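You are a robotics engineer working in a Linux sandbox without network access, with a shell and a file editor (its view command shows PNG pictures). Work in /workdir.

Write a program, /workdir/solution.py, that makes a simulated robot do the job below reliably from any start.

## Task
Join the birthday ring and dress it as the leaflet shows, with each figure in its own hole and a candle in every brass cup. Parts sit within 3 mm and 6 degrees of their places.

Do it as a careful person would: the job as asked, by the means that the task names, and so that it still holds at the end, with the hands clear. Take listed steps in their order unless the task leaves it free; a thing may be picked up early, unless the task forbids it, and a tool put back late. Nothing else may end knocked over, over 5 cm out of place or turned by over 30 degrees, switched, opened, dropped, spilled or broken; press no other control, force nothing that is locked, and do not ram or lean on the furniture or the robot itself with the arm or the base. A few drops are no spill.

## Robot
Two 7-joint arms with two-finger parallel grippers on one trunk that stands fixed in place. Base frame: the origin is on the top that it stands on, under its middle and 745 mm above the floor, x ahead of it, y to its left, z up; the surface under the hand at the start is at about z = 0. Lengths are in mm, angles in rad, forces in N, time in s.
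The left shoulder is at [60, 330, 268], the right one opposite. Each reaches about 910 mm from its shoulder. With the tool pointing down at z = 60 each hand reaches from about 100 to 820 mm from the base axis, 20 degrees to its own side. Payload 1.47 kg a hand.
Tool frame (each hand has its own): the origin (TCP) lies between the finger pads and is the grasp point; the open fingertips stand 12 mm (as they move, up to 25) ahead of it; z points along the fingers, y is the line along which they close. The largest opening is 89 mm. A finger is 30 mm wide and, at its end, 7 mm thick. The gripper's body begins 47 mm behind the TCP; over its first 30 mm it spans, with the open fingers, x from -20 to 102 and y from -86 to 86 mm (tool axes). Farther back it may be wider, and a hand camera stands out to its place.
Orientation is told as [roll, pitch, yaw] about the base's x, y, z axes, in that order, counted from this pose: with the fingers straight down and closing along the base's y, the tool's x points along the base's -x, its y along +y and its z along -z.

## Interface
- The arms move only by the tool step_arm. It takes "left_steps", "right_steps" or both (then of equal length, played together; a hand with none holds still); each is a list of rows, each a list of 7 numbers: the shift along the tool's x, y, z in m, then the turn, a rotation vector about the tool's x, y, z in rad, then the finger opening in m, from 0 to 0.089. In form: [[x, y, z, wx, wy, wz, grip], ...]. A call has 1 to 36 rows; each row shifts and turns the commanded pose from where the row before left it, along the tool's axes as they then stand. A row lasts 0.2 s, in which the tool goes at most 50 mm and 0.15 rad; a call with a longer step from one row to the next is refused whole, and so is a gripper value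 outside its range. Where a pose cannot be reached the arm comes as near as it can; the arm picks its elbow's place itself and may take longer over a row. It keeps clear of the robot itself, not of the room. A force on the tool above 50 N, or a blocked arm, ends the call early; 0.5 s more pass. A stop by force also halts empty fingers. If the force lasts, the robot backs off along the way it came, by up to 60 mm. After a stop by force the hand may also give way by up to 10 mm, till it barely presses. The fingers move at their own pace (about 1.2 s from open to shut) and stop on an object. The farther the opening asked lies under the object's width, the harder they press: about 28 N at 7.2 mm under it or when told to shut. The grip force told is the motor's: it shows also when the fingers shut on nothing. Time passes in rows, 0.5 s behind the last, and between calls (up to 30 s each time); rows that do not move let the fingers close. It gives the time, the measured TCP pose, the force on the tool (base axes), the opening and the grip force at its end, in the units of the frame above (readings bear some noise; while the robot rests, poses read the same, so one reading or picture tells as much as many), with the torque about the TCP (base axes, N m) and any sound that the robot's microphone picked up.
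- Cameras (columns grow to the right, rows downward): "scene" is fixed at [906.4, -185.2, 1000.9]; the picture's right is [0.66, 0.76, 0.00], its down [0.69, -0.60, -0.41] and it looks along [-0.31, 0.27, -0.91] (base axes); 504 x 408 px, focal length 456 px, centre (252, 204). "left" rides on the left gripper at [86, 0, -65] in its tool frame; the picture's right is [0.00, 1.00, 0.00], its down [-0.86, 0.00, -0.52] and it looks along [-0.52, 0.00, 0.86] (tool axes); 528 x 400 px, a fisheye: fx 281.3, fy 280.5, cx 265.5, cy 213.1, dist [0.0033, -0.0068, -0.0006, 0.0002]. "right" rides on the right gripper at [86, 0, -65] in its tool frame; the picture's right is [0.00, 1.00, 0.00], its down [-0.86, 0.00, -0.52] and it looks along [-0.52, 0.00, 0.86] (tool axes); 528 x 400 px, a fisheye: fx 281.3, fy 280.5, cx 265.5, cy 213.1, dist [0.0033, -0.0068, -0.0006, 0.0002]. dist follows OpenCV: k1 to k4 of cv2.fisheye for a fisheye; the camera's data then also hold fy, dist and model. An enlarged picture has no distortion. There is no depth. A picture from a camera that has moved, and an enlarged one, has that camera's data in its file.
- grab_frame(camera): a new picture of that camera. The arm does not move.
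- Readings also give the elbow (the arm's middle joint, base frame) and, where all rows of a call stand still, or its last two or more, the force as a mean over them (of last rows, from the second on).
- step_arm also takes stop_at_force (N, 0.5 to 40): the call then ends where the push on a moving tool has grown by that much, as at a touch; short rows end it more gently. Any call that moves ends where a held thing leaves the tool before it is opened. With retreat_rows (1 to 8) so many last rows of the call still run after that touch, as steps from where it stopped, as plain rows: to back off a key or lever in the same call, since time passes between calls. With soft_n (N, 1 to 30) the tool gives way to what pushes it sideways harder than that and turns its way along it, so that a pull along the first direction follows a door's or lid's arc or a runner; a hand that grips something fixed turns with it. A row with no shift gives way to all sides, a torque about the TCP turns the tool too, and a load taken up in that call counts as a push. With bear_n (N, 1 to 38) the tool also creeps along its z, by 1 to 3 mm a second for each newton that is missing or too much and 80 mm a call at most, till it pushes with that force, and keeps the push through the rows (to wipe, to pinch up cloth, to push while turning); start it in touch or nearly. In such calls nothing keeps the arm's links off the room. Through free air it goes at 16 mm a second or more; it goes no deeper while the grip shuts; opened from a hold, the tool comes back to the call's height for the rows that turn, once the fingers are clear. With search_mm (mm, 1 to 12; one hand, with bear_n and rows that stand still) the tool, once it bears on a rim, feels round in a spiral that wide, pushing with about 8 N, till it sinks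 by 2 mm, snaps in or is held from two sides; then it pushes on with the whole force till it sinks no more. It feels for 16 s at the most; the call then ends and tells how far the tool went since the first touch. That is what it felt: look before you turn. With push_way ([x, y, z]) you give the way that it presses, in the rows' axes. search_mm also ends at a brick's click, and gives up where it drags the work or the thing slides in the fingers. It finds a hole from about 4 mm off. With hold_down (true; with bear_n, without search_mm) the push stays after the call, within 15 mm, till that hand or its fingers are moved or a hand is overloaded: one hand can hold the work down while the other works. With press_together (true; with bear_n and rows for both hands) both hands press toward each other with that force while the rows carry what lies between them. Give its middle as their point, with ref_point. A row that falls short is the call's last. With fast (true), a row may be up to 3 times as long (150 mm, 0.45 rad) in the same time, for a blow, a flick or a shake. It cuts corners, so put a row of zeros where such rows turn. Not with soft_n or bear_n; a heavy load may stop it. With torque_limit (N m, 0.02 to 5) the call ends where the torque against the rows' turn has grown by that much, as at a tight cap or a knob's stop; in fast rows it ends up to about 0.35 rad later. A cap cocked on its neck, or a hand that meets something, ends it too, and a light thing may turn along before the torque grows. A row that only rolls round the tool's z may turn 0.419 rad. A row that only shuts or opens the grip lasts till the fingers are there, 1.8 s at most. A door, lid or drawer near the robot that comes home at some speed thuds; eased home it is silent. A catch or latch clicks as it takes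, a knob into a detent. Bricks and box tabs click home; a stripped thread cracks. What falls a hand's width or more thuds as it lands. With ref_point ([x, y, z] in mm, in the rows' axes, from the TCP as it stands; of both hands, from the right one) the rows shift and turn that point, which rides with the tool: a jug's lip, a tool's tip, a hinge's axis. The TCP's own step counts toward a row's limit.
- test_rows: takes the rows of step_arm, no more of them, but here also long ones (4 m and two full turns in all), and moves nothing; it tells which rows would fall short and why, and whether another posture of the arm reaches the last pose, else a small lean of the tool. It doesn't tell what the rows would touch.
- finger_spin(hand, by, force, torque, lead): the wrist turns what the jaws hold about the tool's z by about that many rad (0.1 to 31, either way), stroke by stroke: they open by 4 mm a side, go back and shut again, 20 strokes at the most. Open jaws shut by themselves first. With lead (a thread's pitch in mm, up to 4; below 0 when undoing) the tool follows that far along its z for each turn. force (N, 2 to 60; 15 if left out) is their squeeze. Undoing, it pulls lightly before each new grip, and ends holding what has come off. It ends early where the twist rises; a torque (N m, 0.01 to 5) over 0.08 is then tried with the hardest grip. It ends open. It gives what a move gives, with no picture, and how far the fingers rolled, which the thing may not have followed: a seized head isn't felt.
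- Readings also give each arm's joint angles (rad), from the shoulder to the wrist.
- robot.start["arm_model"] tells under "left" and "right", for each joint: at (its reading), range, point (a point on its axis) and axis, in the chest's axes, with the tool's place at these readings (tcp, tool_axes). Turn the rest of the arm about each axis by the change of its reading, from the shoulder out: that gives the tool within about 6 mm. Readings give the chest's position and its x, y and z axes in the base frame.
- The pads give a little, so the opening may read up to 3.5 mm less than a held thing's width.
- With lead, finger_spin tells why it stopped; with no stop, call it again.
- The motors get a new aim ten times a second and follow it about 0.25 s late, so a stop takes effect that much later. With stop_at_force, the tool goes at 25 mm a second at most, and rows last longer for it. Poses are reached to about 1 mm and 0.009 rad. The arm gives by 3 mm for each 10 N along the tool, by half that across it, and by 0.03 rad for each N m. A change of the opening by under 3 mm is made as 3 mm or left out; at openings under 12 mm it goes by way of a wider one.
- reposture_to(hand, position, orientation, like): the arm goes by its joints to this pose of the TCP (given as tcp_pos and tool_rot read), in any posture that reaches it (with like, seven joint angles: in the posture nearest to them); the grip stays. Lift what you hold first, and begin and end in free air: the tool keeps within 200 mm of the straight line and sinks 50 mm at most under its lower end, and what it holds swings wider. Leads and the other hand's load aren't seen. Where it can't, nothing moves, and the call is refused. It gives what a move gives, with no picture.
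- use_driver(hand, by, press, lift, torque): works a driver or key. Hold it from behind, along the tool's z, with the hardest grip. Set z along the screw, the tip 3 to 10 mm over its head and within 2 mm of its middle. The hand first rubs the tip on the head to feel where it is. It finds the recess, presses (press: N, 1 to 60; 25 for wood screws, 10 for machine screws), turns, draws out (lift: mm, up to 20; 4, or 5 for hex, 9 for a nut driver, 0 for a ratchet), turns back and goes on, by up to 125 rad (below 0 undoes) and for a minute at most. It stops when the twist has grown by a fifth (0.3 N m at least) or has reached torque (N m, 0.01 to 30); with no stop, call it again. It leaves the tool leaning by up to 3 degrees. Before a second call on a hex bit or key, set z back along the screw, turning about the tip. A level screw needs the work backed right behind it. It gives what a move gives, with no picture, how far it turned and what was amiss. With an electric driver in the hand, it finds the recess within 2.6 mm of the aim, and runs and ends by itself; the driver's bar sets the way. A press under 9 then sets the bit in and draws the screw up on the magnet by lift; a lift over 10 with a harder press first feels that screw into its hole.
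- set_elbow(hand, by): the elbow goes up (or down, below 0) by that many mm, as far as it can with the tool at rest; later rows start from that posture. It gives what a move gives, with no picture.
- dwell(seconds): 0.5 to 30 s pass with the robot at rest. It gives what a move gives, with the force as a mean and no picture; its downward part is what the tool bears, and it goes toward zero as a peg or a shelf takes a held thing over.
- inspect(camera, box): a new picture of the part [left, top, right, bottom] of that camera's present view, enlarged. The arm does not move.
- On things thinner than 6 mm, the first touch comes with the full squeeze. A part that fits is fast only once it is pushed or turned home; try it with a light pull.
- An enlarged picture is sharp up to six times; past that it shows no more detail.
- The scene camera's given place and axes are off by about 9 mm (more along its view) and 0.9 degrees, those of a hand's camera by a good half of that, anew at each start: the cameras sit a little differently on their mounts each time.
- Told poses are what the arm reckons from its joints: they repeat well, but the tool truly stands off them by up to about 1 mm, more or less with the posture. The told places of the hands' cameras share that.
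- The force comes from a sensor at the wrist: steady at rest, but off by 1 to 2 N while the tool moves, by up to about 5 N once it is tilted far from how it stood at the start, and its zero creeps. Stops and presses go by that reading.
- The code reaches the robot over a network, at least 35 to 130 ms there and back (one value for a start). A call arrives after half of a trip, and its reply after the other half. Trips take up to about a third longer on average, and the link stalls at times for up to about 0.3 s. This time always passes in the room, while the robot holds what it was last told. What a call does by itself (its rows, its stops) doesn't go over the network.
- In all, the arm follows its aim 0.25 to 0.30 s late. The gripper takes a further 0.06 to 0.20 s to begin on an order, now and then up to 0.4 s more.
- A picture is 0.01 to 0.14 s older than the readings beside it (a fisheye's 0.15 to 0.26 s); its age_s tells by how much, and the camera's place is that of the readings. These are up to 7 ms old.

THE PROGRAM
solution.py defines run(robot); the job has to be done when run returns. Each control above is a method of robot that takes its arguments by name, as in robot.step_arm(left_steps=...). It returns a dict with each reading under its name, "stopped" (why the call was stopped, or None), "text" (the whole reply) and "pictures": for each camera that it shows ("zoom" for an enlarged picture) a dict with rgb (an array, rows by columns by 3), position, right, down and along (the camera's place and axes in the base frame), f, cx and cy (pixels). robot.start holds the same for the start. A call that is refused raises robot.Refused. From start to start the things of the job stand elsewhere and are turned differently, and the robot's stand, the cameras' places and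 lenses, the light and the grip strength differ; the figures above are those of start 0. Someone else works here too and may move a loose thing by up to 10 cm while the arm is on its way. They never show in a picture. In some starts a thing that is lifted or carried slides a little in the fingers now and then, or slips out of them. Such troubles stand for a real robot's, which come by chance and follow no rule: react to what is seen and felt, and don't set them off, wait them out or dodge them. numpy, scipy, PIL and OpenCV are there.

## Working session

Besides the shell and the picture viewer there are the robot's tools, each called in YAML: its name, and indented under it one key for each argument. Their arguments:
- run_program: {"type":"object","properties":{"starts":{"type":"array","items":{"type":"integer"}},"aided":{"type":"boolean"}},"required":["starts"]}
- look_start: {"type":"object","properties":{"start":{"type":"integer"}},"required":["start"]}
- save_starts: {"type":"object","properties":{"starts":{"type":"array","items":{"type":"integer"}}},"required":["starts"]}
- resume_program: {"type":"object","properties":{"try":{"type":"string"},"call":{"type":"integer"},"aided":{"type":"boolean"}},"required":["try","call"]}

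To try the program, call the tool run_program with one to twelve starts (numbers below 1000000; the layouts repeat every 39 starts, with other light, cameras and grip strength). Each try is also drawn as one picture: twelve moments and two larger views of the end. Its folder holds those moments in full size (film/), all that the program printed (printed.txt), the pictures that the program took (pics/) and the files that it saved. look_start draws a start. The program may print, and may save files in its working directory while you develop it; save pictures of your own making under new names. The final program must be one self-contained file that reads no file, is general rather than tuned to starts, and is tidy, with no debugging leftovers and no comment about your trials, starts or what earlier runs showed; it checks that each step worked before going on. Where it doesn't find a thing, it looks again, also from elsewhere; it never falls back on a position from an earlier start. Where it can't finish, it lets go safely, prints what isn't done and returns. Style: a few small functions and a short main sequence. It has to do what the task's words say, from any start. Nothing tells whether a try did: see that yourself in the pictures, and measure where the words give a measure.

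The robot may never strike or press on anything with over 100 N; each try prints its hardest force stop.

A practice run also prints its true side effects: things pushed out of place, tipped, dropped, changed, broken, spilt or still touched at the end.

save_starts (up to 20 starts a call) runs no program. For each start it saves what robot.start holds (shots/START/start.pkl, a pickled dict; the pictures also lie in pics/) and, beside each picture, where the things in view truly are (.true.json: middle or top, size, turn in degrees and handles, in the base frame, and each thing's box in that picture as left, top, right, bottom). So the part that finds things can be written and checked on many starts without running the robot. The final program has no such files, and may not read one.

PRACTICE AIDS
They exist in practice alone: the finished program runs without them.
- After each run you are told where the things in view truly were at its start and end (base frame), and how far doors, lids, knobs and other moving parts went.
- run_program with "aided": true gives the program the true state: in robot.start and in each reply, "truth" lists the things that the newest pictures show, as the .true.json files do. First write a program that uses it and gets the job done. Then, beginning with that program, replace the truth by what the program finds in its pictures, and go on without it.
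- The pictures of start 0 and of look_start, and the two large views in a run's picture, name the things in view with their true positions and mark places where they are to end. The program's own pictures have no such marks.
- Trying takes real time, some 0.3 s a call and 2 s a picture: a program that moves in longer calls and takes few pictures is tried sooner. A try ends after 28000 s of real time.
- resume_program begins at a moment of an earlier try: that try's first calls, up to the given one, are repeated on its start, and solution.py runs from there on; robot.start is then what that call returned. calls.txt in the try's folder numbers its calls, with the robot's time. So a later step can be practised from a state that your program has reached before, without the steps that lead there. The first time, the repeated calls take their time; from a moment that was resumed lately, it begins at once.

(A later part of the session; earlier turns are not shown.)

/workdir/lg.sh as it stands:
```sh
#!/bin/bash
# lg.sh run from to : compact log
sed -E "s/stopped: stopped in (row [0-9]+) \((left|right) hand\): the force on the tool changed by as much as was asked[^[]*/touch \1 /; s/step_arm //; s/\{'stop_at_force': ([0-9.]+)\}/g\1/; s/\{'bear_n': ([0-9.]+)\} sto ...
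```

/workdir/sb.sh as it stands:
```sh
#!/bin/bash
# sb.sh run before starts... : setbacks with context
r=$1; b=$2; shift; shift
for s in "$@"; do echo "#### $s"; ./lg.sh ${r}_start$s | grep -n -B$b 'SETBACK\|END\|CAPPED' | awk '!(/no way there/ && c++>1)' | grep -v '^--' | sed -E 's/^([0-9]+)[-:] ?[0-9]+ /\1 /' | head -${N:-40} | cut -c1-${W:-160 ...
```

```bash
cd /workdir && cat src/e_table.py src/d_find.py; cat dev_trace.py
```

```text
# ----------------------------------------------------------------- the table

def viewpoint(arm, target, distance, earlier, heights):
    """A pose from which the arm's camera sees the target from a new side, if there is one."""
    yaw, lean, off = grid(np.arange(0, 360, 30) + rng.uniform(0, 30), (-20, 0, 20), (8, 18, 28)).T
    poses = (shift(*target) @ turn(z=yaw) @ turn(y=-lean) @ DOWN @ shift(*-CAMERA[:3, 3])
             @ turn(y=-off) @ shift(z=-distance) @ turn(y=off))
    rays = unit((poses @ CAMERA)[:, :3, 3] - target)
    hidden = heights.clearance(target + rays[:, None] * np.linspace(50, distance, 30)[:, None]) < 0
    cost = abs(lean) / 40 + 3 * np.maximum(.75 - rays[:, 2], 0) + 3 * hidden
    for view in earlier:
        apart = np.degrees(np.arccos((rays @ unit(view.camera[:3, 3] - target)).clip(-1, 1)))
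        cost += np.maximum(50 - apart, 0) / 8
    points = apply(poses, hand_points(int(arm.grip), 10))
    free = arm.may_reach(poses) & (heights.clearance(points) > 10) & (points[..., 2].min(1) > 90)
    return easiest(arm, poses, np.where(free, cost, np.inf), heights, strain=.3)[1]


def easiest(arm, poses, costs, heights, strain=.1):
    """The cost and the pose that is cheapest once the way there is counted in; no pose if none can be reached."""
    able = np.isfinite(costs) & arm.may_reach(poses)
    if not able.any():
        return np.inf, None
    costs = costs[able] + strain * arm.efforts(poses[able], heights).min(0)
    return costs.min(), poses[able][costs.argmin()] if costs.min() < np.inf else None


def snap(arm, target=None, radius=None):
    """A picture from the arm's camera; with a radius, an enlarged one of what lies about the target."""
    if not radius:
        return View(arm.robot.grab_frame(camera=arm.side)["pictures"][arm.side], arm)
    arm.hold_still()
    camera, size = arm.pose @ CAMERA, np.array(arm.lens["rgb"].shape[1::-1])
    half = arm.lens["f"] * np.arctan(radius / norm(target - camera[:3, 3]))
    middle = project(arm.lens, camera, target).clip(0, size)
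    box = np.r_[(middle - half).clip(0), (middle + half).clip(0, size)]
    return View(arm.robot.inspect(camera=arm.side, box=box.astype(int).tolist())["pictures"]["zoom"], arm)


class Table:
    """Where everything stands, and the looking that keeps this up to date."""

    def __init__(self, robot):
        self.arms = [Arm(robot, side) for side in ("left", "right")]
        self.board, self.leaflet = Thing("board"), Thing("leaflet")
        self.parts = [Thing(kind) for kind in (*QUARTERS, *FIGURES, *["cup"] * 4, *["candle"] * 4)]
        self.quarters = dict(zip(QUARTERS, self.parts))
        self.green = self.quarters["green"]
        self.green.place = Place("green", "green", np.eye(4))
        self.calibrated, self.setbacks = False, 0

    def known(self, *without):
        things = [self.board, self.leaflet, *self.parts]
        return [thing for thing in things if thing.pose is not None and thing not in without]

    def loose(self, *without):
        return [part for part in self.known(self.board, self.leaflet, *without) if not part.place]

    def joined(self):
        return [quarter for quarter in self.quarters.values() if quarter.place]

    def unfilled(self):
        return [place for place in PLACES if not any(part.place is place for part in self.parts)]

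    def centre(self):
        return (self.green.pose @ shift(-RING_RADIUS, 0, 20))[:3, 3]

    def goal(self, place):
        """Where a part belongs. A quarter aims to close the ring; one between two others shares any misfit."""
        before = self.quarters[place.quarter].pose
        if place.kind not in QUARTERS:
            return before @ place.offset
        count = QUARTERS.index(place.kind) + 1
        after = self.quarters[QUARTERS[count % 4]]
        start = before @ around(45, SLACK)
        end = (after.pose if after.place else self.green.pose @ around(90 * count, SLACK)) @ around(-45, SLACK)
        along = np.degrees(np.arctan2(end[1, 3] - start[1, 3], end[0, 3] - start[0, 3]))
        first, last = (shift(*joint[:3, 3]) @ turn(z=along - 90 + angle) @ around(-angle, SLACK)
                       for joint, angle in ((start, -45), (end, 45)))
        return (first + last) / 2 if after.place else first

    def fills(self, part, pose, place):
        """Whether the part, in this pose, sits in that place."""
        if part.kind != place.kind or not self.quarters[place.quarter].place:
            return False
        off, middle = inv(self.goal(place)) @ pose, part.shape.middle[None]
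        straight = tilt(off) < 6 if part.shape.is_round else tilt(off) < 3 and abs(heading(off)) < 6
        return straight and norm(apply(off, middle) - middle) < 3

    def heights(self, *without, floor=0):
        return Heights(self.known(*without), 270 if self.leaflet.pose is None else floor)

    def sights(self, views, thing, *without):
        return [Sight(view, thing, self.known(thing, *without)) for view in views]

    def rest(self, *arms):
        for arm in arms:
            arm.rest(self.heights(floor=TALLEST))

    def go(self, arm, pose):
        """Send an arm to a pose, with the other one out of its way. An empty hand keeps high."""
        self.rest(*[other for other in self.arms if other is not arm])
        arm.travel(pose, self.heights(floor=0 if arm.load else TALLEST))

    def look(self, target, distance, count, radius=None, arms=None):
        """Pictures of the target from several sides, by the nearer arm as far as it can."""
        views, heights = [], self.heights()
        for arm in arms or sorted(self.arms, key=lambda arm: norm(arm.home[:3, 3] - target)):
            while len(views) < count and (pose := viewpoint(arm, target, distance, views, heights)) is not None:
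                self.go(arm, pose)
                views.append(snap(arm, target, radius))
        if not views:
            raise Setback("no camera gets a view of the spot")
        return views

    def calibrate(self):
        """Find each camera's true seat by looking at the green quarter."""
        self.find_large_things()
        for arm in self.arms:
            views = [view for distance in (280, 190)
                     for view in self.look(self.green.middle, distance, 2, 90, [arm])]
            self.green.pose, support = fit(self.sights(views, self.green), self.green.pose, self.green.pose, 9 * FLAT,
                                           (14, 14, 10, 8, 6, 4, 3, 2, 1, 1, .7, .7), (6, 6, 10, .012, .012, .012))
            if support < SURE:
                arm.mount = np.eye(4)
                raise Setback(f"the {arm.side} camera cannot make out the green quarter")
        self.calibrated = True

    def find_large_things(self):
        """Find the board, the leaflet and the ring from high above."""
        views = []
        self.rest(*self.arms)
        for arm in self.arms:
            self.go(arm, shift(rng.uniform(590, 620), .25 * arm.home[1, 3], 340) @ turn(z=180) @ DOWN)
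            views.append(snap(arm))
            if not self.calibrated:
                ahead = views[-1].pixels(grid(range(400, 650, 10), range(-300, 250, 10), [BOARD_TOP]))
                arm.grey = np.median(sample(views[-1].colour, ahead[None])[0], 0)
        x, y = grid(range(340, 740, 20), range(-300, 300, 20)).T
        self.board.pose = search_flat([Sight(view, self.board, []) for view in views], shift(x, y))
        x, y, yaw = grid(range(-360, -140, 20), range(-240, 240, 20), (-20, -10, 0, 10, 20)).T
        self.leaflet.pose = search_flat([Sight(view, self.leaflet, []) for view in views],
                                        self.board.pose @ shift(x, y) @ turn(z=yaw))
        if self.green.pose is None:
            self.green.pose = self.board.pose @ shift(z=BOARD_TOP)
        span, frame = 180 // len(self.joined()), shift(*self.centre())
        x, y, yaw = grid(range(-135, 136, 15), range(-135, 136, 15), range(-span, span, 15)).T
        self.shift_ring(search_flat(self.ring_sights(views, *self.parts),
                                    frame @ shift(x, y) @ turn(z=yaw) @ inv(frame) @ self.green.pose))

    def survey(self):
        """Look over the whole table, follow what has moved and find what is missing."""
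        self.find_large_things()
        views = []
        for y in (-330, -110, 110, 330):
            views += self.look(apply(self.board.pose, rng.normal([[-10, y, 20]], [30, 20, 0]))[0], 300, 3)
        for part in self.loose():
            pose, sureness = refine(self.sights(views, part), part.pose)
            part.pose = pose if sureness > GOOD else None
        for part in self.parts:
            if part.pose is None:
                self.find(part, views)

    def find(self, part, views):
        for part.pose, sureness in search(self.sights(views, part), self.board.pose, self.leaflet.pose):
            if sureness > SURE or self.locate(part):
                return
        part.pose = None

    def locate(self, part):
        """Look closely at where a part is thought to be; note what place it fills and tell whether it is there."""
        views = self.look(part.middle, 200, 3, part.shape.radius + 45)
        sights = self.sights(views, part)
        pose, sureness = surest([refine(sights, part.pose), search_near(sights, part.middle, 6)])
        part.pose = part.place = None
        if sureness > GOOD:
            part.pose = pose
            part.place = next((place for place in self.unfilled() if self.fills(part, pose, place)), None)
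        for other in self.parts:
            if other.place and not self.quarters[other.place.quarter].place:
                other.place = None
        return sureness > GOOD

    def ring_sights(self, views, *without):
        """Sights of all the joined quarters, each as a part of the green one."""
        members = {quarter: Thing(quarter.kind, quarter.shape.moved(inv(self.green.pose) @ quarter.pose))
                   for quarter in self.joined()}
        return [Sight(view, member, self.known(quarter, *without))
                for quarter, member in members.items() for view in views]

    def shift_ring(self, green_pose):
        change = green_pose @ inv(self.green.pose)
        for part in self.parts:
            if part.place:
                part.pose = change @ part.pose

    def follow_ring(self, views):
        """The ring lies loose, so every use of it begins with fitting it anew."""
        sights = self.ring_sights(views)
        pose, support = fit(sights, self.green.pose, shift(*self.centre()), 3 * FLAT + [0, 0, .3, 0, 0, 0],
                            (8, 5, 3, 2, 1.3, .8))
        if quality(sights, pose, support) < GOOD:
            raise Setback("the ring is not where it was")
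        self.shift_ring(pose)

    def check_ring(self):
        """Measure each joint of the ring, and look whether all that has been put in place is there."""
        views = self.look(self.centre(), 250, 3, 125)
        self.follow_ring(views)
        for quarter in self.joined():
            quarter.pose = fit(self.sights(views, quarter), quarter.pose, quarter.pose, FLAT, (3, 2, 1.3, .8))[0]
        placed = [part for part in self.parts[1:] if part.place]
        with_candle = [part.place.quarter for part in placed if part.kind == "candle"]
        for part in placed:
            if part.place and not (part.kind == "cup" and part.place.quarter in with_candle):
                part.pose = self.goal(part.place) if part.shape.is_round else part.pose
                pose, sureness = refine(self.sights(views, part), part.pose)
                if not (sureness > GOOD and self.fills(part, pose, part.place) or self.locate(part)):
                    raise Setback(f"a {part.kind} is gone from its place")

    def berths(self, part, rest, near):
        """Poses for a part with room around it, clear of the ring; a lying one points to the table's middle."""
        heights, count = self.heights(part), 3000
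        x, y, yaw = rng.uniform([-140, -450, 0], [140, 450, 360], (count, 3)).T
        yaw = yaw if tilt(rest) < 1 else np.copysign(90, -y)
        spin = rng.choice([0, 180 * part.shape.is_round], count)
        poses = shift(self.board.pose[0, 3] + x, y) @ turn(z=yaw) @ rest @ turn(z=spin)
        poses[:, 2, 3] += heights.under(poses[:, :3, 3])
        points = apply(poses, np.r_[part.shape.corners[::6], part.shape.cloud[::3]])
        from_ring = norm((points - self.centre())[..., :2], axis=2).min(1)
        room = np.minimum(heights.room(points).min(1), from_ring - SITE)
        hand_room = heights.room(apply(poses, grid([0], [0], (90, 150)))).min(1)
        way = from_ring + norm(poses[:, :3, 3] - near, axis=1) / 2
        faults = way / 10 - np.minimum(room, 45) - np.minimum(hand_room, 45) + rng.uniform(0, 30, count)
        return poses[room > 8][np.argsort(faults[room > 8])[:80]]


# ------------------------------------------------------------ finding things

FLAT = np.array([1, 1, 1e-3, 1e-5, 1e-5, .02])
LIKELY, GOOD, SURE = .35, .55, .68


def centred(shape, poses):
    """Upright frames at the middles of a shape in these poses."""
    return shift(*np.moveaxis(apply(poses, shape.middle[None])[..., 0, :], -1, 0))


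def quality(sights, pose, support):
    """How sure it is that the thing is there: its edges fit and its paint shows; 0 to 1."""
    shown = [0] * 10
    for sight in sights:
        points = apply(pose, sight.shape.cloud)
        pixels = sight.view.pixels(points)[None]
        shown += list(sample(sight.paint, pixels)[sample(sight.cover, pixels, 999) < points[:, 2]])
    return np.sqrt(support * min(1.3 * np.mean(shown), 1))


def refine(sights, pose):
    """Fit a part freely, but take it as standing straight where it nearly does."""
    shape = sights[0].shape
    sights = [sight for sight in sights if sight.view.shows(centred(shape, pose)[:3, 3])]
    if not sights:
        return pose, 0
    pose, support = fit(sights, pose, centred(shape, pose), [3, 3, 3, .15, .15, .15], (5, 4, 3, 2, 1.3, .8))
    if tilt(pose) < 100 / shape.radius:
        frame = centred(shape, pose)
        straight = frame @ twist(swing(pose[:3, 2], UP)) @ inv(frame) @ pose
        straight, as_good = fit(sights, straight, frame, [2, 2, 2, 1e-5, 1e-5, .05], (1.3, .8))
        if as_good > .95 * support:
            pose, support = straight, as_good
    return pose, quality(sights, pose, support) * plausible(shape, pose) * (.8 if tilt(pose) > 150 else 1)


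def search_near(sights, spot, spread):
    """The best fit of a part about this spot, however it may stand or lie."""
    shape, count = sights[0].shape, 1200
    sights = [sight for sight in sights if sight.view.shows(spot)]
    if len(sights) < 2:
        return None, 0
    guesses = []
    for steepest, turning in ((0, [0, 0, 1]), (135 if shape.is_round else 30, [1, 1, 1])):
        around_z, lean, spin = rng.uniform(0, [360, steepest, 360], (count, 3)).T
        poses = (shift(*rng.normal(spot, spread, (count, 3)).T) @ turn(z=around_z) @ turn(y=lean) @ turn(z=spin)
                 @ shift(*-rng.choice(shape.cloud, count).T))
        for pose in climb(sights, poses, np.r_[5, 5, 5, np.multiply(turning, 8 / shape.radius)]):
            axes = [2] if shape.is_round else [0, 2]
            if len(guesses) < 2 + steepest / 30 and all(norm((pose - old)[:3, axes]) > .3 for old in guesses):
                guesses.append(pose)
    best = surest(refine(sights, pose) for pose in guesses)
    middle = best[0] @ shift(*shape.middle)
    jogs = [turn(x=180), *twist(rng.normal(size=(3, 6)) * [2, 2, 2, .1, .1, .1])]
    return surest([best] + [refine(sights, middle @ jog @ shift(*-shape.middle)) for jog in jogs])


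def surest(finds):
    return max(finds, key=lambda found: found[1])


def search(sights, board, leaflet):
    """Fits of a part at the likeliest spots all over the table, the surest first."""
    def printed(points):
        x, y, _ = apply(inv(leaflet @ LEAFLET_LEAN), points).T
        return (x < 5) & (abs(y) < 210)

    spots = apply(board, grid(range(-300, 260, 5), range(-520, 520, 5), (13, 26, 48)))
    evidence = sum(sample(cv2.blur(sight.evidence, (5, 5)), sight.view.pixels(spots).reshape(112, -1, 2),
                          Sight.UNSEEN) for sight in sights).ravel() * ~printed(spots)
    finds = []
    for _ in range(7):
        spot = spots[evidence.argmax()]
        evidence[norm((spots - spot)[:, :2], axis=1) < 25] = 0
        nearest = sorted((sight for sight in sights if sight.view.shows(spot)), key=lambda sight: -sight.view.scale(spot))
        pose, sureness = search_near(nearest[:5], spot, 4)
        if sureness > LIKELY and not printed(apply(pose, sights[0].shape.middle[None])):
            finds.append((pose, sureness))
            if sureness > SURE:
                break
    return sorted(finds, key=lambda found: -found[1])


def search_flat(sights, poses):
    """The best fit of something large that stands flat on the table."""
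    pose = climb(sights, poses, 2 * FLAT * [8, 8, 1, 1, 1, 1])[0]
    pose, support = fit(sights, pose, centred(sights[0].shape, pose), 10 * FLAT, (16, 16, 10, 10, 6, 4, 3))
    if quality(sights, pose, support) < .2:
        raise Setback("the board, the leaflet or the ring cannot be made out")
    return pose


import pickle, time, traceback, builtins
class Cap(Exception): pass
class D: setbacks=0; best=0; t=0; n=0; table=None; q=0; sup=0; truth=[]; calls=0; depth=0
def r(x,k=1): return np.round(x,k).tolist()
def log(*a): print(f"{D.t:6.0f} c{D.calls} v{D.n}",*a,file=D.log)
def desc(p): return None if p is None else f"{r(p[:3,3])} t{tilt(p):.0f} h{heading(p):.1f}"
def vs(t,pose=None):
    pose=t.pose if pose is None else pose
    key={'cup':'candle cup','candle':'birthday candle'}.get(t.kind,t.kind)
    c=[x for x in D.truth if key in x['name']]
    if not c or pose is None: return ''
    mid=apply(pose,t.shape.middle[None])[0]; x=min(c,key=lambda x:norm(mid-x['centre']))
    return f"[err {r(mid-x['centre'])} true tilt {x['tilt']}]"
class Spy:
    def __init__(s,rb): s.rb=rb; s.start=rb.start; s.Refused=rb.Refused
    def __getattr__(s,n):
        def f(**k):
            D.calls+=1
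            if D.calls>1400 or D.setbacks>6: raise Cap()
            o=getattr(s.rb,n)(**k); D.t=o.get('time',D.t); D.truth=o.get('truth') or D.truth
            if o.get('stopped') or 'bear_n' in k or 'hud' in o.get('text',''):
                side='left' if 'left_steps' in k else 'right'
                log('  ',n,{a:b for a,b in k.items() if a in('bear_n','stop_at_force')},'stopped:',o.get('stopped'),o.get(side+'_tcp_pos'),o.get(side+'_force'),o.get(side+'_finger_gap'),o.get('sound',''))
            return o
        return f
def wrap(owner,name,after=None,before=None):
    g=globals(); f=getattr(owner,name) if owner else g[name]
    def w(*a,**k):
        b=before(*a,**k) if before else None; t0=time.process_time()
        try: o=f(*a,**k)
        except Setback as e:
            if not hasattr(e,'seen'): e.seen=1; D.setbacks+=1; log('!! SETBACK in',name,e,f'q={D.q:.2f}')
            raise
        D.dt=time.process_time()-t0
        if after: after(o,b,*a,**k)
        return o
    setattr(owner,name,w) if owner else g.__setitem__(name,w)
def rec(v,b,arm,target=None,radius=None):
    D.n+=1; T=D.table; lens={k:x for k,x in v.lens.items() if k!='rgb'}
    jpg=cv2.imencode('.jpg',v.lens['rgb'],[cv2.IMWRITE_JPEG_QUALITY,96,cv2.IMWRITE_JPEG_SAMPLING_FACTOR,cv2.IMWRITE_JPEG_SAMPLING_FACTOR_444])[1]
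    things=[T.board,T.leaflet,*T.parts]
    pickle.dump(dict(n=D.n,side=arm.side,lens=lens,jpg=jpg,tool=v.tool,gap=v.gap,mount=arm.mount,grey=arm.grey,target=target,radius=radius,truth=D.truth,why=[f.name for f in traceback.extract_stack()],
        load=things.index(arm.load) if arm.load else None,world=[(t.kind,t.pose,bool(t.place),t.held_at) for t in things]),D.rec); D.rec.flush()
def delta(a,b,frame): return r(untwist(inv(frame)@b@inv(a)@frame)*[1,1,1,57.3,57.3,57.3])
wrap(None,'snap',rec)
wrap(None,'quality',lambda o,b,s,p,sup:(setattr(D,'q',o),setattr(D,'sup',sup),setattr(D,'pose',p)))
wrap(None,'surest',lambda o,b,f:setattr(D,'q',o[1]))
wrap(None,'fit',lambda o,b,*a,**k:setattr(D,'best',max(D.best,o[1])))
wrap(None,'refine',lambda o,b,*a:setattr(D,'ref',o))
wrap(Table,'__init__',lambda o,b,T,rb:setattr(D,'table',T))
wrap(Table,'calibrate',lambda o,b,T:log('calibrated',desc(T.green.pose),vs(T.green),[r(untwist(a.mount)*[1,1,1,57,57,57]) for a in T.arms]))
wrap(Table,'find',lambda o,b,T,p,v:log('  find',p.kind,desc(p.pose),vs(p)) if T.surveyed or p.pose is None or tilt(p.pose)>10 else None)
Table.surveyed=False
wrap(Table,'survey',lambda o,b,T:(setattr(T,'surveyed',True),log('survey',f'{D.dt:.0f}s board',desc(T.board.pose),'leaflet',desc(T.leaflet.pose))))
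wrap(Table,'locate',lambda o,b,T,p:log('  locate',p.kind,desc(p.pose),f'q={D.q:.2f}',vs(p)))
wrap(Table,'follow_ring',lambda o,b,T,v:log('  ring',len(v),delta(b,T.green.pose,shift(*T.centre())),f'q={D.q:.2f}'),lambda T,v:T.green.pose)
wrap(Table,'fills',lambda o,b,T,p,pose,pl:log('  fills',o,p.kind,pl.quarter,r(apply(inv(T.goal(pl))@pose,p.shape.middle[None])[0]-p.shape.middle),f't{tilt(pose):.0f} h{heading(inv(T.goal(pl))@pose)*(not p.shape.is_round):.1f} q={D.q:.2f}',vs(p,pose)) if p.place and not o or o and (p is D.last or not p.place) else None)
wrap(None,'press_home',lambda o,b,a,t:log('  pressed',o,r((a.pose-t)[:3,3])))
wrap(Arm,'rest',lambda o,b,a,h:log('  rest failed',a.side,r(a.read('joint angles'),2)) if norm((a.pose-a.home)[:3,3])>30 else None)
wrap(Table,'check_ring'); wrap(Table,'look'); wrap(Arm,'travel'); wrap(Arm,'step')
wrap(Arm,'move',lambda o,b,a,w,**k:log('   fell short',a.side,r(untwist(inv(a.pose)@w[-1]),2),r(a.read('joint angles'),2)) if o=='it fell short' else None)
wrap(None,'advance',None,lambda T,p:log('== advance',p.kind,p.quarter))
def planned(o,b,T,p,g,limit=np.inf):
    if not o.arm: return log('  no plan',p.kind,len(g),f'limit {limit:.0f} {D.dt:.0f}s')
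    h=o.held_at
    log('  plan',p.kind,len(g),o.arm.side,f'cost {o.cost:.1f} lean {tilt(o.tool@DOWN):.0f} phi {np.degrees(np.arctan2(h[0,2],-h[2,2])):.0f} w{o.width} {D.dt:.0f}s')
wrap(None,'best_plan',planned)
wrap(None,'take',lambda o,b,T,p,pl:(setattr(D,'last',p),log('  took',p.kind,delta(b,D.pose,centred(p.shape,b)),f'q={D.q:.2f} gap',pl.arm.read('finger_gap'))),lambda T,p,pl:p.pose)
wrap(None,'see_load',lambda o,b,a:log('  load',delta(b,a.load.held_at,shift(z=15)),f's={D.best:.2f} gap',a.read('finger_gap'),vs(a.load,a.pose@a.load.held_at)),lambda a:(setattr(D,'best',0),a.load.held_at)[1])
wrap(None,'line_up',lambda o,b,T,a,p:log('  lined up',r(o[:3,3]),f'lean {tilt(o@DOWN):.0f}',r(a.read('joint angles'))))
for n in ('insert','set_down','best_tool','move_aside','put_away'): wrap(None,n,None,(lambda n:lambda *a:log('  ',n) if n not in('insert','best_tool') else None)(n))
_run=run
def run(robot):
    D.log=open('log.txt','w',buffering=1); D.rec=open('rec.pkl','wb'); D.last=None; cv2.setNumThreads(1)
    try: _run(Spy(robot))
    except Cap: log('CAPPED')
    except Exception: log(traceback.format_exc()); raise
    log('END',f'cpu {time.process_time():.0f}s')
```

```bash
cd /workdir && cat src/c_see.py; cat rp.py ds.py e32.py sv.py
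```

```text
# ------------------------------------------------------------------ pictures

# A colour is log(R / G), log(G * G / (R * B)) and log brightness, less the board's grey.
# Each paint has one or more shades, each with its mean and its spread.
SHADES = [
    ("grey", (0, 0, -.02), (.03, .03, .2)),
    ("paper", (.11, -.06, .36), (.03, .03, .16)),
    ("wood", (.33, -.04, -.4), (.07, .04, .46)),
    ("wood", (.25, -.02, .15), (.03, .03, .15)),
    ("wood", (.21, -.03, .32), (.03, .03, .15)),
    ("wax", (.26, .13, -.22), (.07, .09, .3)),
    ("wax", (.16, .13, .2), (.03, .04, .17)),
    ("green", (-.63, 1.3, -1.44), (.1, .17, .37)),
    ("green", (-.41, 1.03, -.31), (.07, .16, .24)),
    ("blue", (-.54, -.2, -1.14), (.1, .07, .34)),
    ("blue", (-.34, -.21, -.4), (.14, .05, .31)),
    ("red", (1.42, -1.36, -1.19), (.15, .15, .53)),
    ("red", (1.05, -1.03, -.4), (.12, .12, .22)),
    ("yellow", (.29, .89, -.95), (.05, .21, .41)),
    ("yellow", (.18, .51, .19), (.04, .14, .19)),
    ("brass", (.52, .58, -1.15), (.1, .15, .34)),
    ("brass", (.33, .36, -.37), (.09, .12, .39)),
    ("brass", (.2, .38, .15), (.04, .08, .3)),
    ("brown", (.59, -.11, -1.44), (.08, .09, .28)),
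    ("brown", (.38, -.18, -.82), (.06, .04, .25)),
    ("black", (.16, -.08, -1.85), (.08, .07, .33)),
]
PALETTE_LOW, PALETTE_STEP, PALETTE_SIZE = np.float32([-1.1, -2, -2.7]), np.float32([.02, .02, .12]), (160, 200, 30)


@lru_cache(None)
def palette():
    """For each paint, a table of how likely each colour is to be that paint."""
    colours, odds = PALETTE_LOW + PALETTE_STEP * np.indices(PALETTE_SIZE, np.float32).reshape(3, -1).T, {}
    for paint, mean, spread in SHADES:
        distance = (((colours - np.float32(mean)) / np.float32(spread)) ** 2).sum(1)
        odds[paint] = odds.get(paint, 0) + (1 + distance / 8) ** -5.5 / np.float32(np.prod(spread))
    total = sum(odds.values()) + np.float32(1e-3)
    return {paint: share / total for paint, share in odds.items()}


def project(lens, camera, points):
    """Pixels of points, for a pinhole or a fisheye camera."""
    local = (points - camera[:3, 3]) @ camera[:3, :3]
    if "dist" in lens:
        off_axis = np.hypot(local[..., 0], local[..., 1]) + 1e-9
        angle = np.arctan2(off_axis, local[..., 2])
        scale = angle * (1 + angle ** 2 * np.polyval(lens["dist"][::-1], angle ** 2)) / off_axis
    else:
        scale = 1 / np.maximum(local[..., 2], 10)
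    return local[..., :2] * scale[..., None] * [lens["f"], lens.get("fy", lens["f"])] + [lens["cx"] - .5, lens["cy"] - .5]


def sample(image, pixels, outside=0.):
    """The image at rows and columns of pixel places."""
    return cv2.remap(image, pixels.astype(np.float32), None, cv2.INTER_LINEAR, borderValue=[outside] * 3)


def fill(size, outlines, values, ground=0):
    """An image of the convex hulls of pixel sets, each filled with its value, the highest on top."""
    image = np.full(size, ground, np.float32)
    for i in np.argsort(values):
        cv2.fillConvexPoly(image, cv2.convexHull(np.int32(16 * outlines[i] + .5)), float(values[i]), shift=4)
    return image


def log_colour(rgb, haze):
    red, green, blue = np.log(cv2.GaussianBlur(np.float32(rgb), (0, 0), .7) + haze).transpose(2, 0, 1)
    return np.dstack([red - green, 2 * green - red - blue, (red + green + blue) / 3])


class View:
    """A picture from a hand camera."""

    def __init__(self, picture, arm):
        self.lens, self.arm = picture, arm
        self.told = shift(*picture["position"])
        self.told[:3, :3] = Rotation.from_matrix(np.c_[picture["right"], picture["down"], picture["along"]]).as_matrix()
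        self.tool, self.gap, self.load = arm.pose, arm.read("finger_gap"), arm.load
        self.colour, self.tone = log_colour(picture["rgb"], 8), log_colour(picture["rgb"], 60)
        self.size = self.colour.shape[:2]

    @property
    def camera(self):
        return self.told @ self.arm.mount

    @cached_property
    def shades(self):
        """Each pixel's place in the palette."""
        cells = (self.colour - self.arm.grey - PALETTE_LOW) / PALETTE_STEP
        return np.ravel_multi_index(np.int32(cells + .5).transpose(2, 0, 1), PALETTE_SIZE, mode="clip")

    def pixels(self, points):
        return project(self.lens, self.camera, points)

    def shows(self, point):
        pixel = self.pixels(point)
        return (pixel > 5).all() and (pixel < np.array(self.size[::-1]) - 5).all()

    def scale(self, point):
        """Pixels to the mm at this point."""
        return self.lens["f"] / norm(self.camera[:3, 3] - point, axis=-1)

    def pieces(self, shape, pose):
        return np.split(self.pixels(apply(pose, shape.corners)), shape.breaks)


class Sight:
    """What one view shows of a thing, with the fingers and the other things allowed for."""
    UNSEEN = .4

    def __init__(self, view, thing, others):
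        self.view, self.shape = view, thing.shape
        outlines, tops = [], []
        for other in others:
            for (paint, corners), outline in zip(other.shape.pieces, view.pieces(other.shape, other.pose)):
                outlines.append(outline)
                tops.append(999 if paint in self.shape.paints else (corners @ other.pose[2, :3]).max() + other.pose[2, 3])
        if thing is not view.load:
            outlines += [view.pixels(apply(view.tool, grid(*box))) for box in finger_boxes(view.gap) + BODY_BOXES[:1]]
            outlines += view.pieces(view.load.shape, view.tool @ view.load.held_at) if view.load else []
        self.cover = fill(view.size, outlines, tops + [999] * (len(outlines) - len(tops)), ground=-99)
        self.paint = sum(palette()[paint][view.shades] for paint in self.shape.paints)
        hidden = np.float32(self.UNSEEN) * (self.cover > RACK_TOP + 1)
        self.evidence = np.where(self.cover > 900, hidden, np.maximum(self.paint, hidden))

    def backing(self, poses):
        """For each pose, how much of its own paint the thing would cover, less how much of others."""
        points = apply(poses, self.shape.cloud)
        pixels, scales = self.view.pixels(points), self.view.scale(points)
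        gains = sample(self.evidence, pixels, self.UNSEEN) - self.UNSEEN
        if not self.shape.is_round:
            return (gains * scales ** 2).mean(1)
        spread = (pixels - pixels.mean(1, keepdims=True)) / scales[..., None]
        return gains.mean(1) * np.sqrt(abs(np.linalg.det(spread.swapaxes(1, 2) @ spread)))

    def outline(self, pose, spacing):
        """Points on the thing's visible edges, the way outward there, and the paint they bound (or "hole")."""
        shape, view = self.shape, self.view
        pieces = view.pieces(shape, pose)
        loops = [(paint, corners[cv2.convexHull(np.float32(pixels), returnPoints=False)[:, 0]])
                 for (paint, corners), pixels in zip(shape.pieces, pieces)]
        if unit((view.camera - pose)[:3, 3]) @ pose[:3, 2] > .4:
            loops += [("hole", rim[::-1]) for rim in shape.rims]
        starts = apply(pose, np.vstack([loop for _, loop in loops]))
        ends = apply(pose, np.vstack([np.r_[loop[1:], loop[:1]] for _, loop in loops]))
        lengths = norm(ends - starts, axis=1) + 1e-9
        marks = np.arange(0, lengths.sum() - 1e-6, spacing)
        edge = np.searchsorted(lengths.cumsum(), marks)
        points = ends[edge] + (starts - ends)[edge] * ((lengths.cumsum()[edge] - marks) / lengths[edge])[:, None]
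        outward = unit(view.pixels(ends) - view.pixels(starts))[edge] @ [[0, -1], [1, 0]]
        beside = view.pixels(points) + np.array([-2, 2.2])[:, None, None] * outward
        inside = sample(fill(view.size, pieces, [1] * len(pieces)), beside)[1] > .5
        paints = np.repeat([paint for paint, _ in loops], [len(loop) for _, loop in loops])[edge]
        keep = (sample(self.cover, beside, 999).max(0) < points[:, 2] + 1.5) & ((paints == "hole") | ~inside)
        return points[keep], outward[keep], paints[keep]

    def edges(self, pose, reach):
        """Match the outline to edges within `reach` mm: points, normals, pixels found and their weights."""
        scale = self.view.scale(apply(pose, self.shape.middle[None])[0])
        points, outward, paints = self.outline(pose, max(self.shape.radius / 40, 1.5 / scale))
        if len(points) < 8:
            return None
        pixels, reach = self.view.pixels(points), max(reach * scale, 1.5)
        offsets = np.arange(-np.ceil(reach) - 1.5, np.ceil(reach) + 1.6, .5)
        lines = pixels[:, None] + offsets[:, None] * outward[:, None]
        tone, paint = sample(self.view.tone, lines), sample(self.paint, lines - outward[:, None])
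        rise = (tone[:, 4:] - tone[:, :-4]) * [1, .7, .5]
        painted, on_rim = np.isin(paints, list(self.shape.paints)), paints == "hole"
        strength = norm(rise, axis=2) * np.where(painted[:, None], .4 + .6 * paint[:, :-4], 1)
        strength[on_rim] = np.maximum(rise[on_rim, :, 2], 0)
        offsets, rows = offsets[2:-2], np.arange(len(points))
        best = (strength * np.exp(-.5 * (offsets / reach) ** 2)).argmax(1).clip(1, len(offsets) - 2)
        before, peak, after = strength[rows, best - 1], strength[rows, best], strength[rows, best + 1]
        found = offsets[best] + (.25 * (before - after) / np.minimum(before - 2 * peak + after, -1e-6)).clip(-.5, .5)
        return points, outward / scale, pixels + found[:, None] * outward, (peak / .05).clip(0, 1) ** 2


def fit(sights, pose, frame, leeway, reaches=(4, 3, 2, 1.3, .8), mount_leeway=()):
    """Move the pose till its outlines lie on the edges in the pictures; gives it and how well they do.

    leeway is how freely it may shift and turn in `frame`. With mount_leeway the
    camera's seat on its hand is fitted, too.
    """
    arm, leeway = sights[0].view.arm, np.r_[leeway, mount_leeway]
    mount, change, fitted, support = arm.mount, np.zeros(len(leeway)), pose, 0

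    def misses(change, matches):
        moved = frame @ twist(change[:6]) @ inv(frame) @ pose @ inv(fitted)
        if mount_leeway:
            arm.mount = mount @ twist(change[6:])
        return np.concatenate([((view.pixels(apply(moved, points)) - found) * normals).sum(1)
                               for view, (points, normals, found, _) in matches])

    for reach in reaches:
        matches = [(sight.view, match) for sight in sights if (match := sight.edges(fitted, reach))]
        if not matches:
            return pose, 0
        weights, miss = np.concatenate([match[3] for _, match in matches]), misses(change, matches)
        slope = np.array([(misses(change + nudge, matches) - miss) * 1e4 for nudge in np.eye(len(change)) * 1e-4])
        step = np.zeros(len(change))
        for _ in range(3):
            weighted = slope * weights / (1 + ((miss + step @ slope) * 3 / reach) ** 2)
            step = -np.linalg.solve(weighted @ slope.T + np.diag(leeway ** -2.), weighted @ miss + change / leeway ** 2)
        change = change + step
        blur = np.concatenate([np.hypot(.35, .6 * norm(match[1], axis=1)) for _, match in matches])
        support = np.mean(weights * np.exp(-.5 * (misses(change, matches) / blur) ** 2))
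        fitted = frame @ twist(change[:6]) @ inv(frame) @ pose
    return fitted, support


def plausible(shape, poses):
    """Whether a thing in these poses is neither sunk into the table nor afloat."""
    lowest = (poses[..., 2, :3] @ shape.corners.T).min(-1) + poses[..., 2, 3]
    return (lowest > -5) & (lowest < 50)


def climb(sights, poses, leeway):
    """Jog the most promising poses till their paint is best backed; the best come first."""
    def backing(poses):
        return np.where(plausible(sights[0].shape, poses), sum(sight.backing(poses) for sight in sights), -1e9)

    poses = poses[np.argsort(-backing(poses))[:30]]
    for size in np.geomspace(1, .15, 16):
        frames = centred(sights[0].shape, poses)
        jogs = twist(rng.normal(size=(8, len(poses), 6)) * leeway * size)
        tries = np.r_[poses[None], frames @ jogs @ inv(frames) @ poses]
        scores = backing(tries.reshape(-1, 4, 4)).reshape(9, -1)
        poses = tries[scores.argmax(0), np.arange(len(poses))]
    return poses[np.argsort(-scores.max(0))]
"""replay helpers for rec.pkl"""
from off import *
def records(run):
    f=open(f'runs/{run}/rec.pkl','rb');R={}
    try:
        while 1: d=pickle.load(f);R[d['n']]=d
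    except EOFError: return R
ST=pickle.load(open('shots/0/start.pkl','rb'))
class NoBot: start=ST
def build(d):
    """view, things, load"""
    a=FakeArm(NoBot,d['side']);a.pose=d['tool'];a.gap=d['gap'];a.mount=d['mount'];a.grey=d['grey'];W=[]
    for k,p,pl,h in d['world']: t=Thing(k);t.pose=p;t.place=pl;t.held_at=h;W.append(t)
    a.load=W[d['load']] if d['load'] is not None else None
    v=View(dict(d['lens'],rgb=cv2.imdecode(d['jpg'],1)),a);v.W=W;v.d=d
    return v
def known(v,*wo): return [t for t in v.W if t.pose is not None and t not in wo]
def draw(v,pairs,k=1):
    im=cv2.resize(v.lens['rgb'],None,fx=k,fy=k,interpolation=cv2.INTER_CUBIC)
    for t,pose,others,col in pairs:
        P,N,*_=Sight(v,t,others).outline(pose,max(1.,t.shape.radius/100)) if 1 else 0
        if len(P)==0: continue
        for u in (v.pixels(P)+.5)*k-.5: cv2.circle(im,(int(u[0]*16),int(u[1]*16)),10,col,-1,shift=4)
    return im
MAG=(255,0,255);CY=(0,255,255)
def show(run,ns,cols=3,scale=1,k=1):
    R=records(run);ims=[]
    for n in ns:
        v=build(R[n]);pairs=[(t,t.pose,known(v,t),MAG) for t in known(v) if v.shows(t.middle) or t.shape.radius>60]
        if v.load: pairs.append((v.load,v.tool@v.load.held_at,[],CY))
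        im=draw(v,pairs,k);cv2.putText(im,str(n),(5,20),0,.7,(255,255,255),2);ims.append(im)
    sheet(ims,cols,scale=scale)
if __name__=='__main__': show(sys.argv[1],[int(a) for a in sys.argv[2:]])
"""datasets: groups (kind, views, others, pose, truth)"""
from rp import *
import e12
def tkey(k): return {'cup':'candle cup','candle':'birthday candle'}.get(k,k)
def nearest_truth(d,k,p):
    c=[x for x in d['truth'] if tkey(k) in x['name']]
    return min(c,key=lambda x:norm(p-x['centre'])) if c else None
def old_groups():
    for s in STARTS:
        arms,V=loadviews(s);W=e12.truthworld(s)
        for h,a in arms.items(): a.mount,a.grey=e12.M[s,h]
        for tag in sorted({v.tag for v in V if v.tag.startswith('close')}):
            P=np.array(tag.split()[1:],float);C=[v for v in V if v.tag==tag]
            for t in W[2:]:
                if t.kind=='leaflet' or norm((t.middle-P)[:2])>75 or not t.shape.is_round: continue
                O=[o for o in W if o is not t and o.ok]
                p=t.pose if t.ok else search_near([Sight(v,t,O) for v in C],np.array(t.centre),5)[0]
                if p is not None: yield t.kind,C,O,p,dict(centre=t.centre,tilt=t.tilt),f'old{s}'
def new_groups(run,kinds,limit=10):
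    R=records(run);cnt={}
    ns=[n for n,d in R.items() if 'locate' in d['why']]
    for i in range(0,len(ns)-2,3):
        if ns[i+2]!=ns[i]+2: continue
        d=R[ns[i]]
        for j,(k,p,pl,h) in enumerate(d['world']):
            if p is None or k not in kinds or pl: continue
            mid=apply(p,SHAPES[k].middle[None])[0];x=nearest_truth(d,k,mid)
            if norm(mid-d['target'])>(60 if k=='candle' else 5) or x is None or norm(mid-x['centre'])>6 or cnt.get(k,0)>=limit: continue
            cnt[k]=cnt.get(k,0)+1;V=[build(R[n]) for n in ns[i:i+3]]
            if x['tilt']==0: p=shift(*x['centre'][:2],x['foot_top_z'][0])
            yield k,V,known(V[0],V[0].W[j]),p,x,f'{run}/{ns[i]}'
def hand_groups(run,kinds,limit=10):
    R=records(run);cnt={};last=-9
    for n,d in R.items():
        if 'see_load' in d['why']:
            first=n-last>2;last=n;k=d['world'][d['load']][0]
            if not first or k not in kinds or cnt.get(k,0)>=limit: continue
            cnt[k]=cnt.get(k,0)+1;v=build(d);p=v.tool@v.load.held_at
            yield k,[v],None,p,nearest_truth(d,k,apply(p,SHAPES[k].middle[None])[0]),f'{run}/{n}'
def sights_of(k,V,O,shape=None):
    t=Thing(k,shape)
    if O is None: V[0].load.shape=t.shape;t=V[0].load
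    return [Sight(v,t,O or []) for v in V]
"""kinematic simulation of the advance loop on all layouts (random azimuth for lying parts)"""
from e12 import *
import cur
from multiprocessing import Pool
LY=pickle.load(open('tmp/lying.pkl','rb'))
class KArm(Arm):
    def read(s,n): return s.q if n=='joint angles' else s.gap
    @property
    def pose(s): return s.chain(s.q[None])[0][0]
def world(s,seed):
    r=np.random.default_rng(seed);T=Table(types.SimpleNamespace(start=pickle.load(open(f'shots/{s}/start.pkl','rb'))));W=truthworld(s)
    for a in T.arms: a.__class__=KArm;a.q=HOME-[.1,0,-.1,0,0,0,0];a.gap=89
    T.board.pose=W[0].pose;T.green.pose=W[1].pose;T.leaflet.pose=W[0].pose@shift(-195)
    for t in W[2:]:
        if t.kind=='leaflet': T.leaflet.pose=t.pose;continue
        p=next(p for p in T.parts if p.kind==t.kind and p.pose is None);p.pose=t.pose
        if t.shape.is_round and t.tilt>3:
            p.pose=shift(*t.centre)@turn(z=r.uniform(0,360))@turn(y=t.tilt)@shift(*-t.shape.middle)
        if (s,t.kind) in LY and t.tilt>15: p.pose=LY[s,t.kind]
    return T
def one(job):
    s,seed=job;T=world(s,seed);out=[];t0=time.time()
    def take(T,p,plan):
        plan.arm.gap=plan.width;plan.arm.load=p;p.held_at=plan.held_at;p.was=tilt(p.pose);p.pose=None;T.plan=plan
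    def fin(T,arm,goals,tag):
        tool=best_tool(T,arm,goals);p=arm.load;p.pose=tool@p.held_at;arm.load=None;pl=T.plan
        if tag or pl.cost>4: out.append(f"{tag}{p.kind[:3]}{p.was:.0f}{'>%.0f'%tilt(p.pose) if tag else ''}{arm.side[0].upper()}:{pl.cost:.0f}({tilt(pl.tool@DOWN):.0f},{tilt(tool@DOWN):.0f}{'F' if pl.width==29.5 else ''})")
        return p
    def insert(T,arm,place): fin(T,arm,likenesses(arm.load.shape,T.goal(place)),'').place=place
    cur.take=take;cur.insert=insert;cur.set_down=lambda T,arm,b:fin(T,arm,b,'m-');T.locate=lambda p:True
    for p in T.parts:
        if p.pose is None: p.pose=T.board.pose@shift(-105,144+54*rng.integers(4),10) if p.kind=='candle' else T.board.pose@shift(*rng.uniform([-100,-350],[100,-200]),9)
    for k in range(26):
        if not T.unfilled(): break
        try: advance(T,T.unfilled()[0])
        except Setback as e: out.append(f'!!{e}');break
    return f'{s}/{seed} {time.time()-t0:.0f}s '+' '.join(out)
if __name__=='__main__':
    for o in Pool(2).imap(one,[(int(s),int(k)) for k in sys.argv[1].split(',') for s in sys.argv[2:] or range(39)]): print(o,flush=True)
"""sv.py run start:view ... : draw stored views with the world (magenta) and the load as of the NEXT record (cyan)"""
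from rp import *
run=sys.argv[1];C={};ims=[]
for a in sys.argv[2:]:
    s,n=a.split(':');n=int(n);R=C.get(s) or C.setdefault(s,records(f'{run}_start{s}'));v=build(R[n])
    pairs=[(t,t.pose,known(v,t),MAG) for t in known(v) if (v.shows(t.middle) or t.shape.radius>60) and 'see_load' not in R[n]['why']]
    if v.load:
        pairs.append((v.load,v.tool@v.load.held_at,[],(255,255,0)))
        if n+1 in R: pairs.append((v.load,v.tool@R[n+1]['world'][R[n]['load']][3],[],CY))
    im=draw(v,pairs);cv2.putText(im,a,(5,20),0,.7,(255,255,255),2);ims.append(im)
sheet(ims,3 if len(ims)<7 else 4,scale=1 if len(ims)<7 else .75)
```

```bash
cd /workdir && N=30 ./sb.sh 020 5 43 59 66 71
```

```text
#### 43
11 c118 v39 move_aside
12 c118 v39 plan fir 80 right cost 2.0 lean 10 phi 10 w27.4 3s
13 c125 v40 took fir [0,-0.1,0,0,0,0] q=0.86 gap 27.2
14 c125 v40 set_down
15 c128 v41 load [1.5,0.3,0.3,-0.2,0.8,0.4] s=0.73 gap 27.2 [err [0.8,0.9,1.9] T2]
16 c128 v41 !! SETBACK in best_tool there is no way to set the fir down q=0.86
17 c128 v41 put_away
18 c128 v41 !! SETBACK in best_tool there is no way to set the fir down q=0.86
45 c247 v75 == advance red yellow
46 c259 v78 locate red [741.2,-364.1,6.5] t18 h-2.5 q=0.92 [err [2.0,-1.6,0.6] T18]
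47 c259 v78 no plan red 1 limit inf 0s
48 c259 v78 move_aside
49 c259 v78 no plan red 80 limit inf 5s
50 c259 v78 !! SETBACK in advance there is no way to take the red q=0.92
53 c305 v95 == advance red yellow
54 c316 v98 locate red [741.2,-364.1,6.6] t17 h-2.4 q=0.92 [err [2.0,-1.6,0.8] T18]
55 c316 v98 no plan red 1 limit inf 0s
56 c316 v98 move_aside
57 c316 v98 no plan red 80 limit inf 6s
58 c316 v98 !! SETBACK in advance there is no way to take the red q=0.92
65 c382 v121 == advance red yellow
66 c392 v124 locate red [741.3,-364.0,6.9] t17 h-2.7 q=0.89 [err [2.0,-1.4,1.1] T18]
67 c392 v124 no plan red 1 limit inf 0s
68 c392 v124 move_aside
69 c392 v124 no plan red 80 limit inf 9s
70 c392 v124 !! SETBACK in advance there is no way to take the red q=0.89
75 c447 v144 == advance red yellow
76 c456 v147 locate red [741.2,-364.3,6.7] t17 h-2.6 q=0.92 [err [1.9,-1.8,0.8] T18]
77 c456 v147 no plan red 1 limit inf 0s
78 c456 v147 move_aside
#### 59
20 c129 v41 fills True yellow green [0.3,0.3,0.4] t0 h-0.1 q=0.89 [err [-0.8,-1.1,0.5] T0]
21 c129 v41 == advance red yellow
22 c139 v44 locate red [699.6,-260.5,8.6] t0 h138.3 q=0.91 [err [0,-0.4,-0.4] T0]
23 c139 v44 plan red 1 right cost 2.4 lean 0 phi -0 w44 0s
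24 c146 v45 took red [0.5,0.2,0,0,0,0.1] q=0.88 gap 44.8
25 c146 v45 !! SETBACK in best_tool there is no way to set the red down q=0.88
26 c146 v45 put_away
27 c146 v45 !! SETBACK in best_tool there is no way to set the red down q=0.88
68 c320 v94 no plan cup 24 limit inf 0s
69 c320 v94 move_aside
70 c320 v94 no plan cup 80 limit inf 1s
71 c320 v94 no plan cup 80 limit inf 7s
72 c320 v94 no plan cup 80 limit inf 19s
73 c320 v94 !! SETBACK in advance there is no way to take the cup q=0.95
79 c375 v114 no plan cup 24 limit inf 1s
80 c375 v114 move_aside
81 c375 v114 no plan cup 80 limit inf 1s
82 c375 v114 no plan cup 80 limit inf 10s
83 c375 v114 no plan cup 80 limit inf 21s
84 c375 v114 !! SETBACK in advance there is no way to take the cup q=0.95
90 c430 v134 no plan cup 24 limit inf 1s
91 c430 v134 move_aside
92 c430 v134 no plan cup 80 limit inf 2s
93 c430 v134 no plan cup 80 limit inf 12s
94 c430 v134 no plan cup 80 limit inf 24s
95 c430 v134 !! SETBACK in advance there is no way to take the cup q=0.96
101 c487 v154 no plan cup 24 limit inf 0s
102 c487 v154 move_aside
103 c487 v154 no plan cup 80 limit inf 1s
104 c487 v154 no plan cup 80 limit inf 7s
#### 66
79 c336 v91 locate cup [554.3,431.8,0] t0 h-96.5 q=0.92 [err [-0.7,-0.2,0.3] T0]
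80 c345 v94 locate gnome [638.0,415.3,24.7] t106 h-66.9 q=0.89 [err [-1.2,0,-0.1] T106]
81 c345 v94 move_aside
82 c345 v94 no plan gnome 80 limit inf 1s
83 c345 v94 no plan gnome 80 limit inf 2s
84 c345 v94 !! SETBACK in advance there is no way to take the cup q=0.89
117 c477 v135 locate candle [469.0,355.7,9.1] t0 h-122.7 q=0.88 [err [-1.0,-0.3,-0.4] T0]
118 c477 v135 move_aside
119 c477 v135 plan candle 80 left cost 1.5 lean 0 phi -0 w12 1s
120 c484 v136 took candle [0.1,0,0,0,0,0] q=0.89 gap 12.7
121 c484 v136 set_down
122 c484 v136 !! SETBACK in best_tool there is no way to set the candle down q=0.89
169 c648 v180 locate fir [393.6,333.5,19.8] t100 h-173.4 q=0.91 [err [-0.9,0.1,-0.2] T100]
170 c648 v180 no plan fir 24 limit inf 1s
171 c648 v180 move_aside
172 c648 v180 no plan fir 80 limit inf 2s
173 c648 v180 no plan fir 80 limit inf 9s
174 c648 v180 !! SETBACK in advance there is no way to take the fir q=0.91
178 c702 v200 locate fir [393.5,333.7,19.8] t100 h-0.4 q=0.88 [err [-0.9,0.2,-0.3] T100]
179 c702 v200 no plan fir 24 limit inf 1s
180 c702 v200 move_aside
181 c702 v200 no plan fir 80 limit inf 1s
182 c702 v200 no plan fir 80 limit inf 8s
183 c702 v200 !! SETBACK in advance there is no way to take the fir q=0.88
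187 c755 v220 locate fir [393.5,333.8,20.1] t100 h2.2 q=0.89 [err [-0.9,0.3,-0.1] T100]
188 c755 v220 no plan fir 24 limit inf 1s
189 c755 v220 move_aside
190 c755 v220 no plan fir 80 limit inf 1s
191 c755 v220 no plan fir 80 limit inf 8s
192 c755 v220 !! SETBACK in advance there is no way to take the fir q=0.89
#### 71
114 c467 v115 == advance fir yellow
115 c477 v118 locate fir [362.6,-200.1,6.8] t56 h108.2 q=0.93 [err [0.6,0.8,0.3] T56]
116 c477 v118 no plan fir 24 limit inf 1s
117 c477 v118 move_aside
118 c477 v118 no plan fir 80 limit inf 1s
119 c477 v118 !! SETBACK in advance there is no way to take the fir q=0.93
123 c520 v135 == advance fir yellow
124 c529 v138 locate fir [362.7,-200.2,6.9] t56 h57.7 q=0.86 [err [0.8,0.7,0.6] T56]
125 c529 v138 no plan fir 24 limit inf 1s
126 c529 v138 move_aside
127 c529 v138 no plan fir 80 limit inf 1s
128 c529 v138 !! SETBACK in advance there is no way to take the fir q=0.86
132 c575 v155 == advance fir yellow
133 c584 v158 locate fir [362.8,-200.2,6.9] t56 h-8.5 q=0.91 [err [0.8,0.6,0.5] T56]
134 c584 v158 no plan fir 24 limit inf 1s
135 c584 v158 move_aside
136 c584 v158 no plan fir 80 limit inf 1s
137 c584 v158 !! SETBACK in advance there is no way to take the fir q=0.91
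141 c631 v175 == advance fir yellow
142 c641 v178 locate fir [362.7,-200.1,6.8] t56 h173.6 q=0.94 [err [0.7,0.8,0.4] T56]
143 c641 v178 no plan fir 24 limit inf 1s
144 c641 v178 move_aside
145 c641 v178 no plan fir 80 limit inf 1s
146 c641 v178 !! SETBACK in advance there is no way to take the fir q=0.94
150 c686 v195 == advance fir yellow
151 c696 v198 locate fir [362.4,-200.2,6.8] t56 h171.1 q=0.92 [err [0.4,0.7,0.3] T56]
152 c696 v198 no plan fir 24 limit inf 1s
153 c696 v198 move_aside
154 c696 v198 no plan fir 80 limit inf 1s
155 c696 v198 !! SETBACK in advance there is no way to take the fir q=0.92
```

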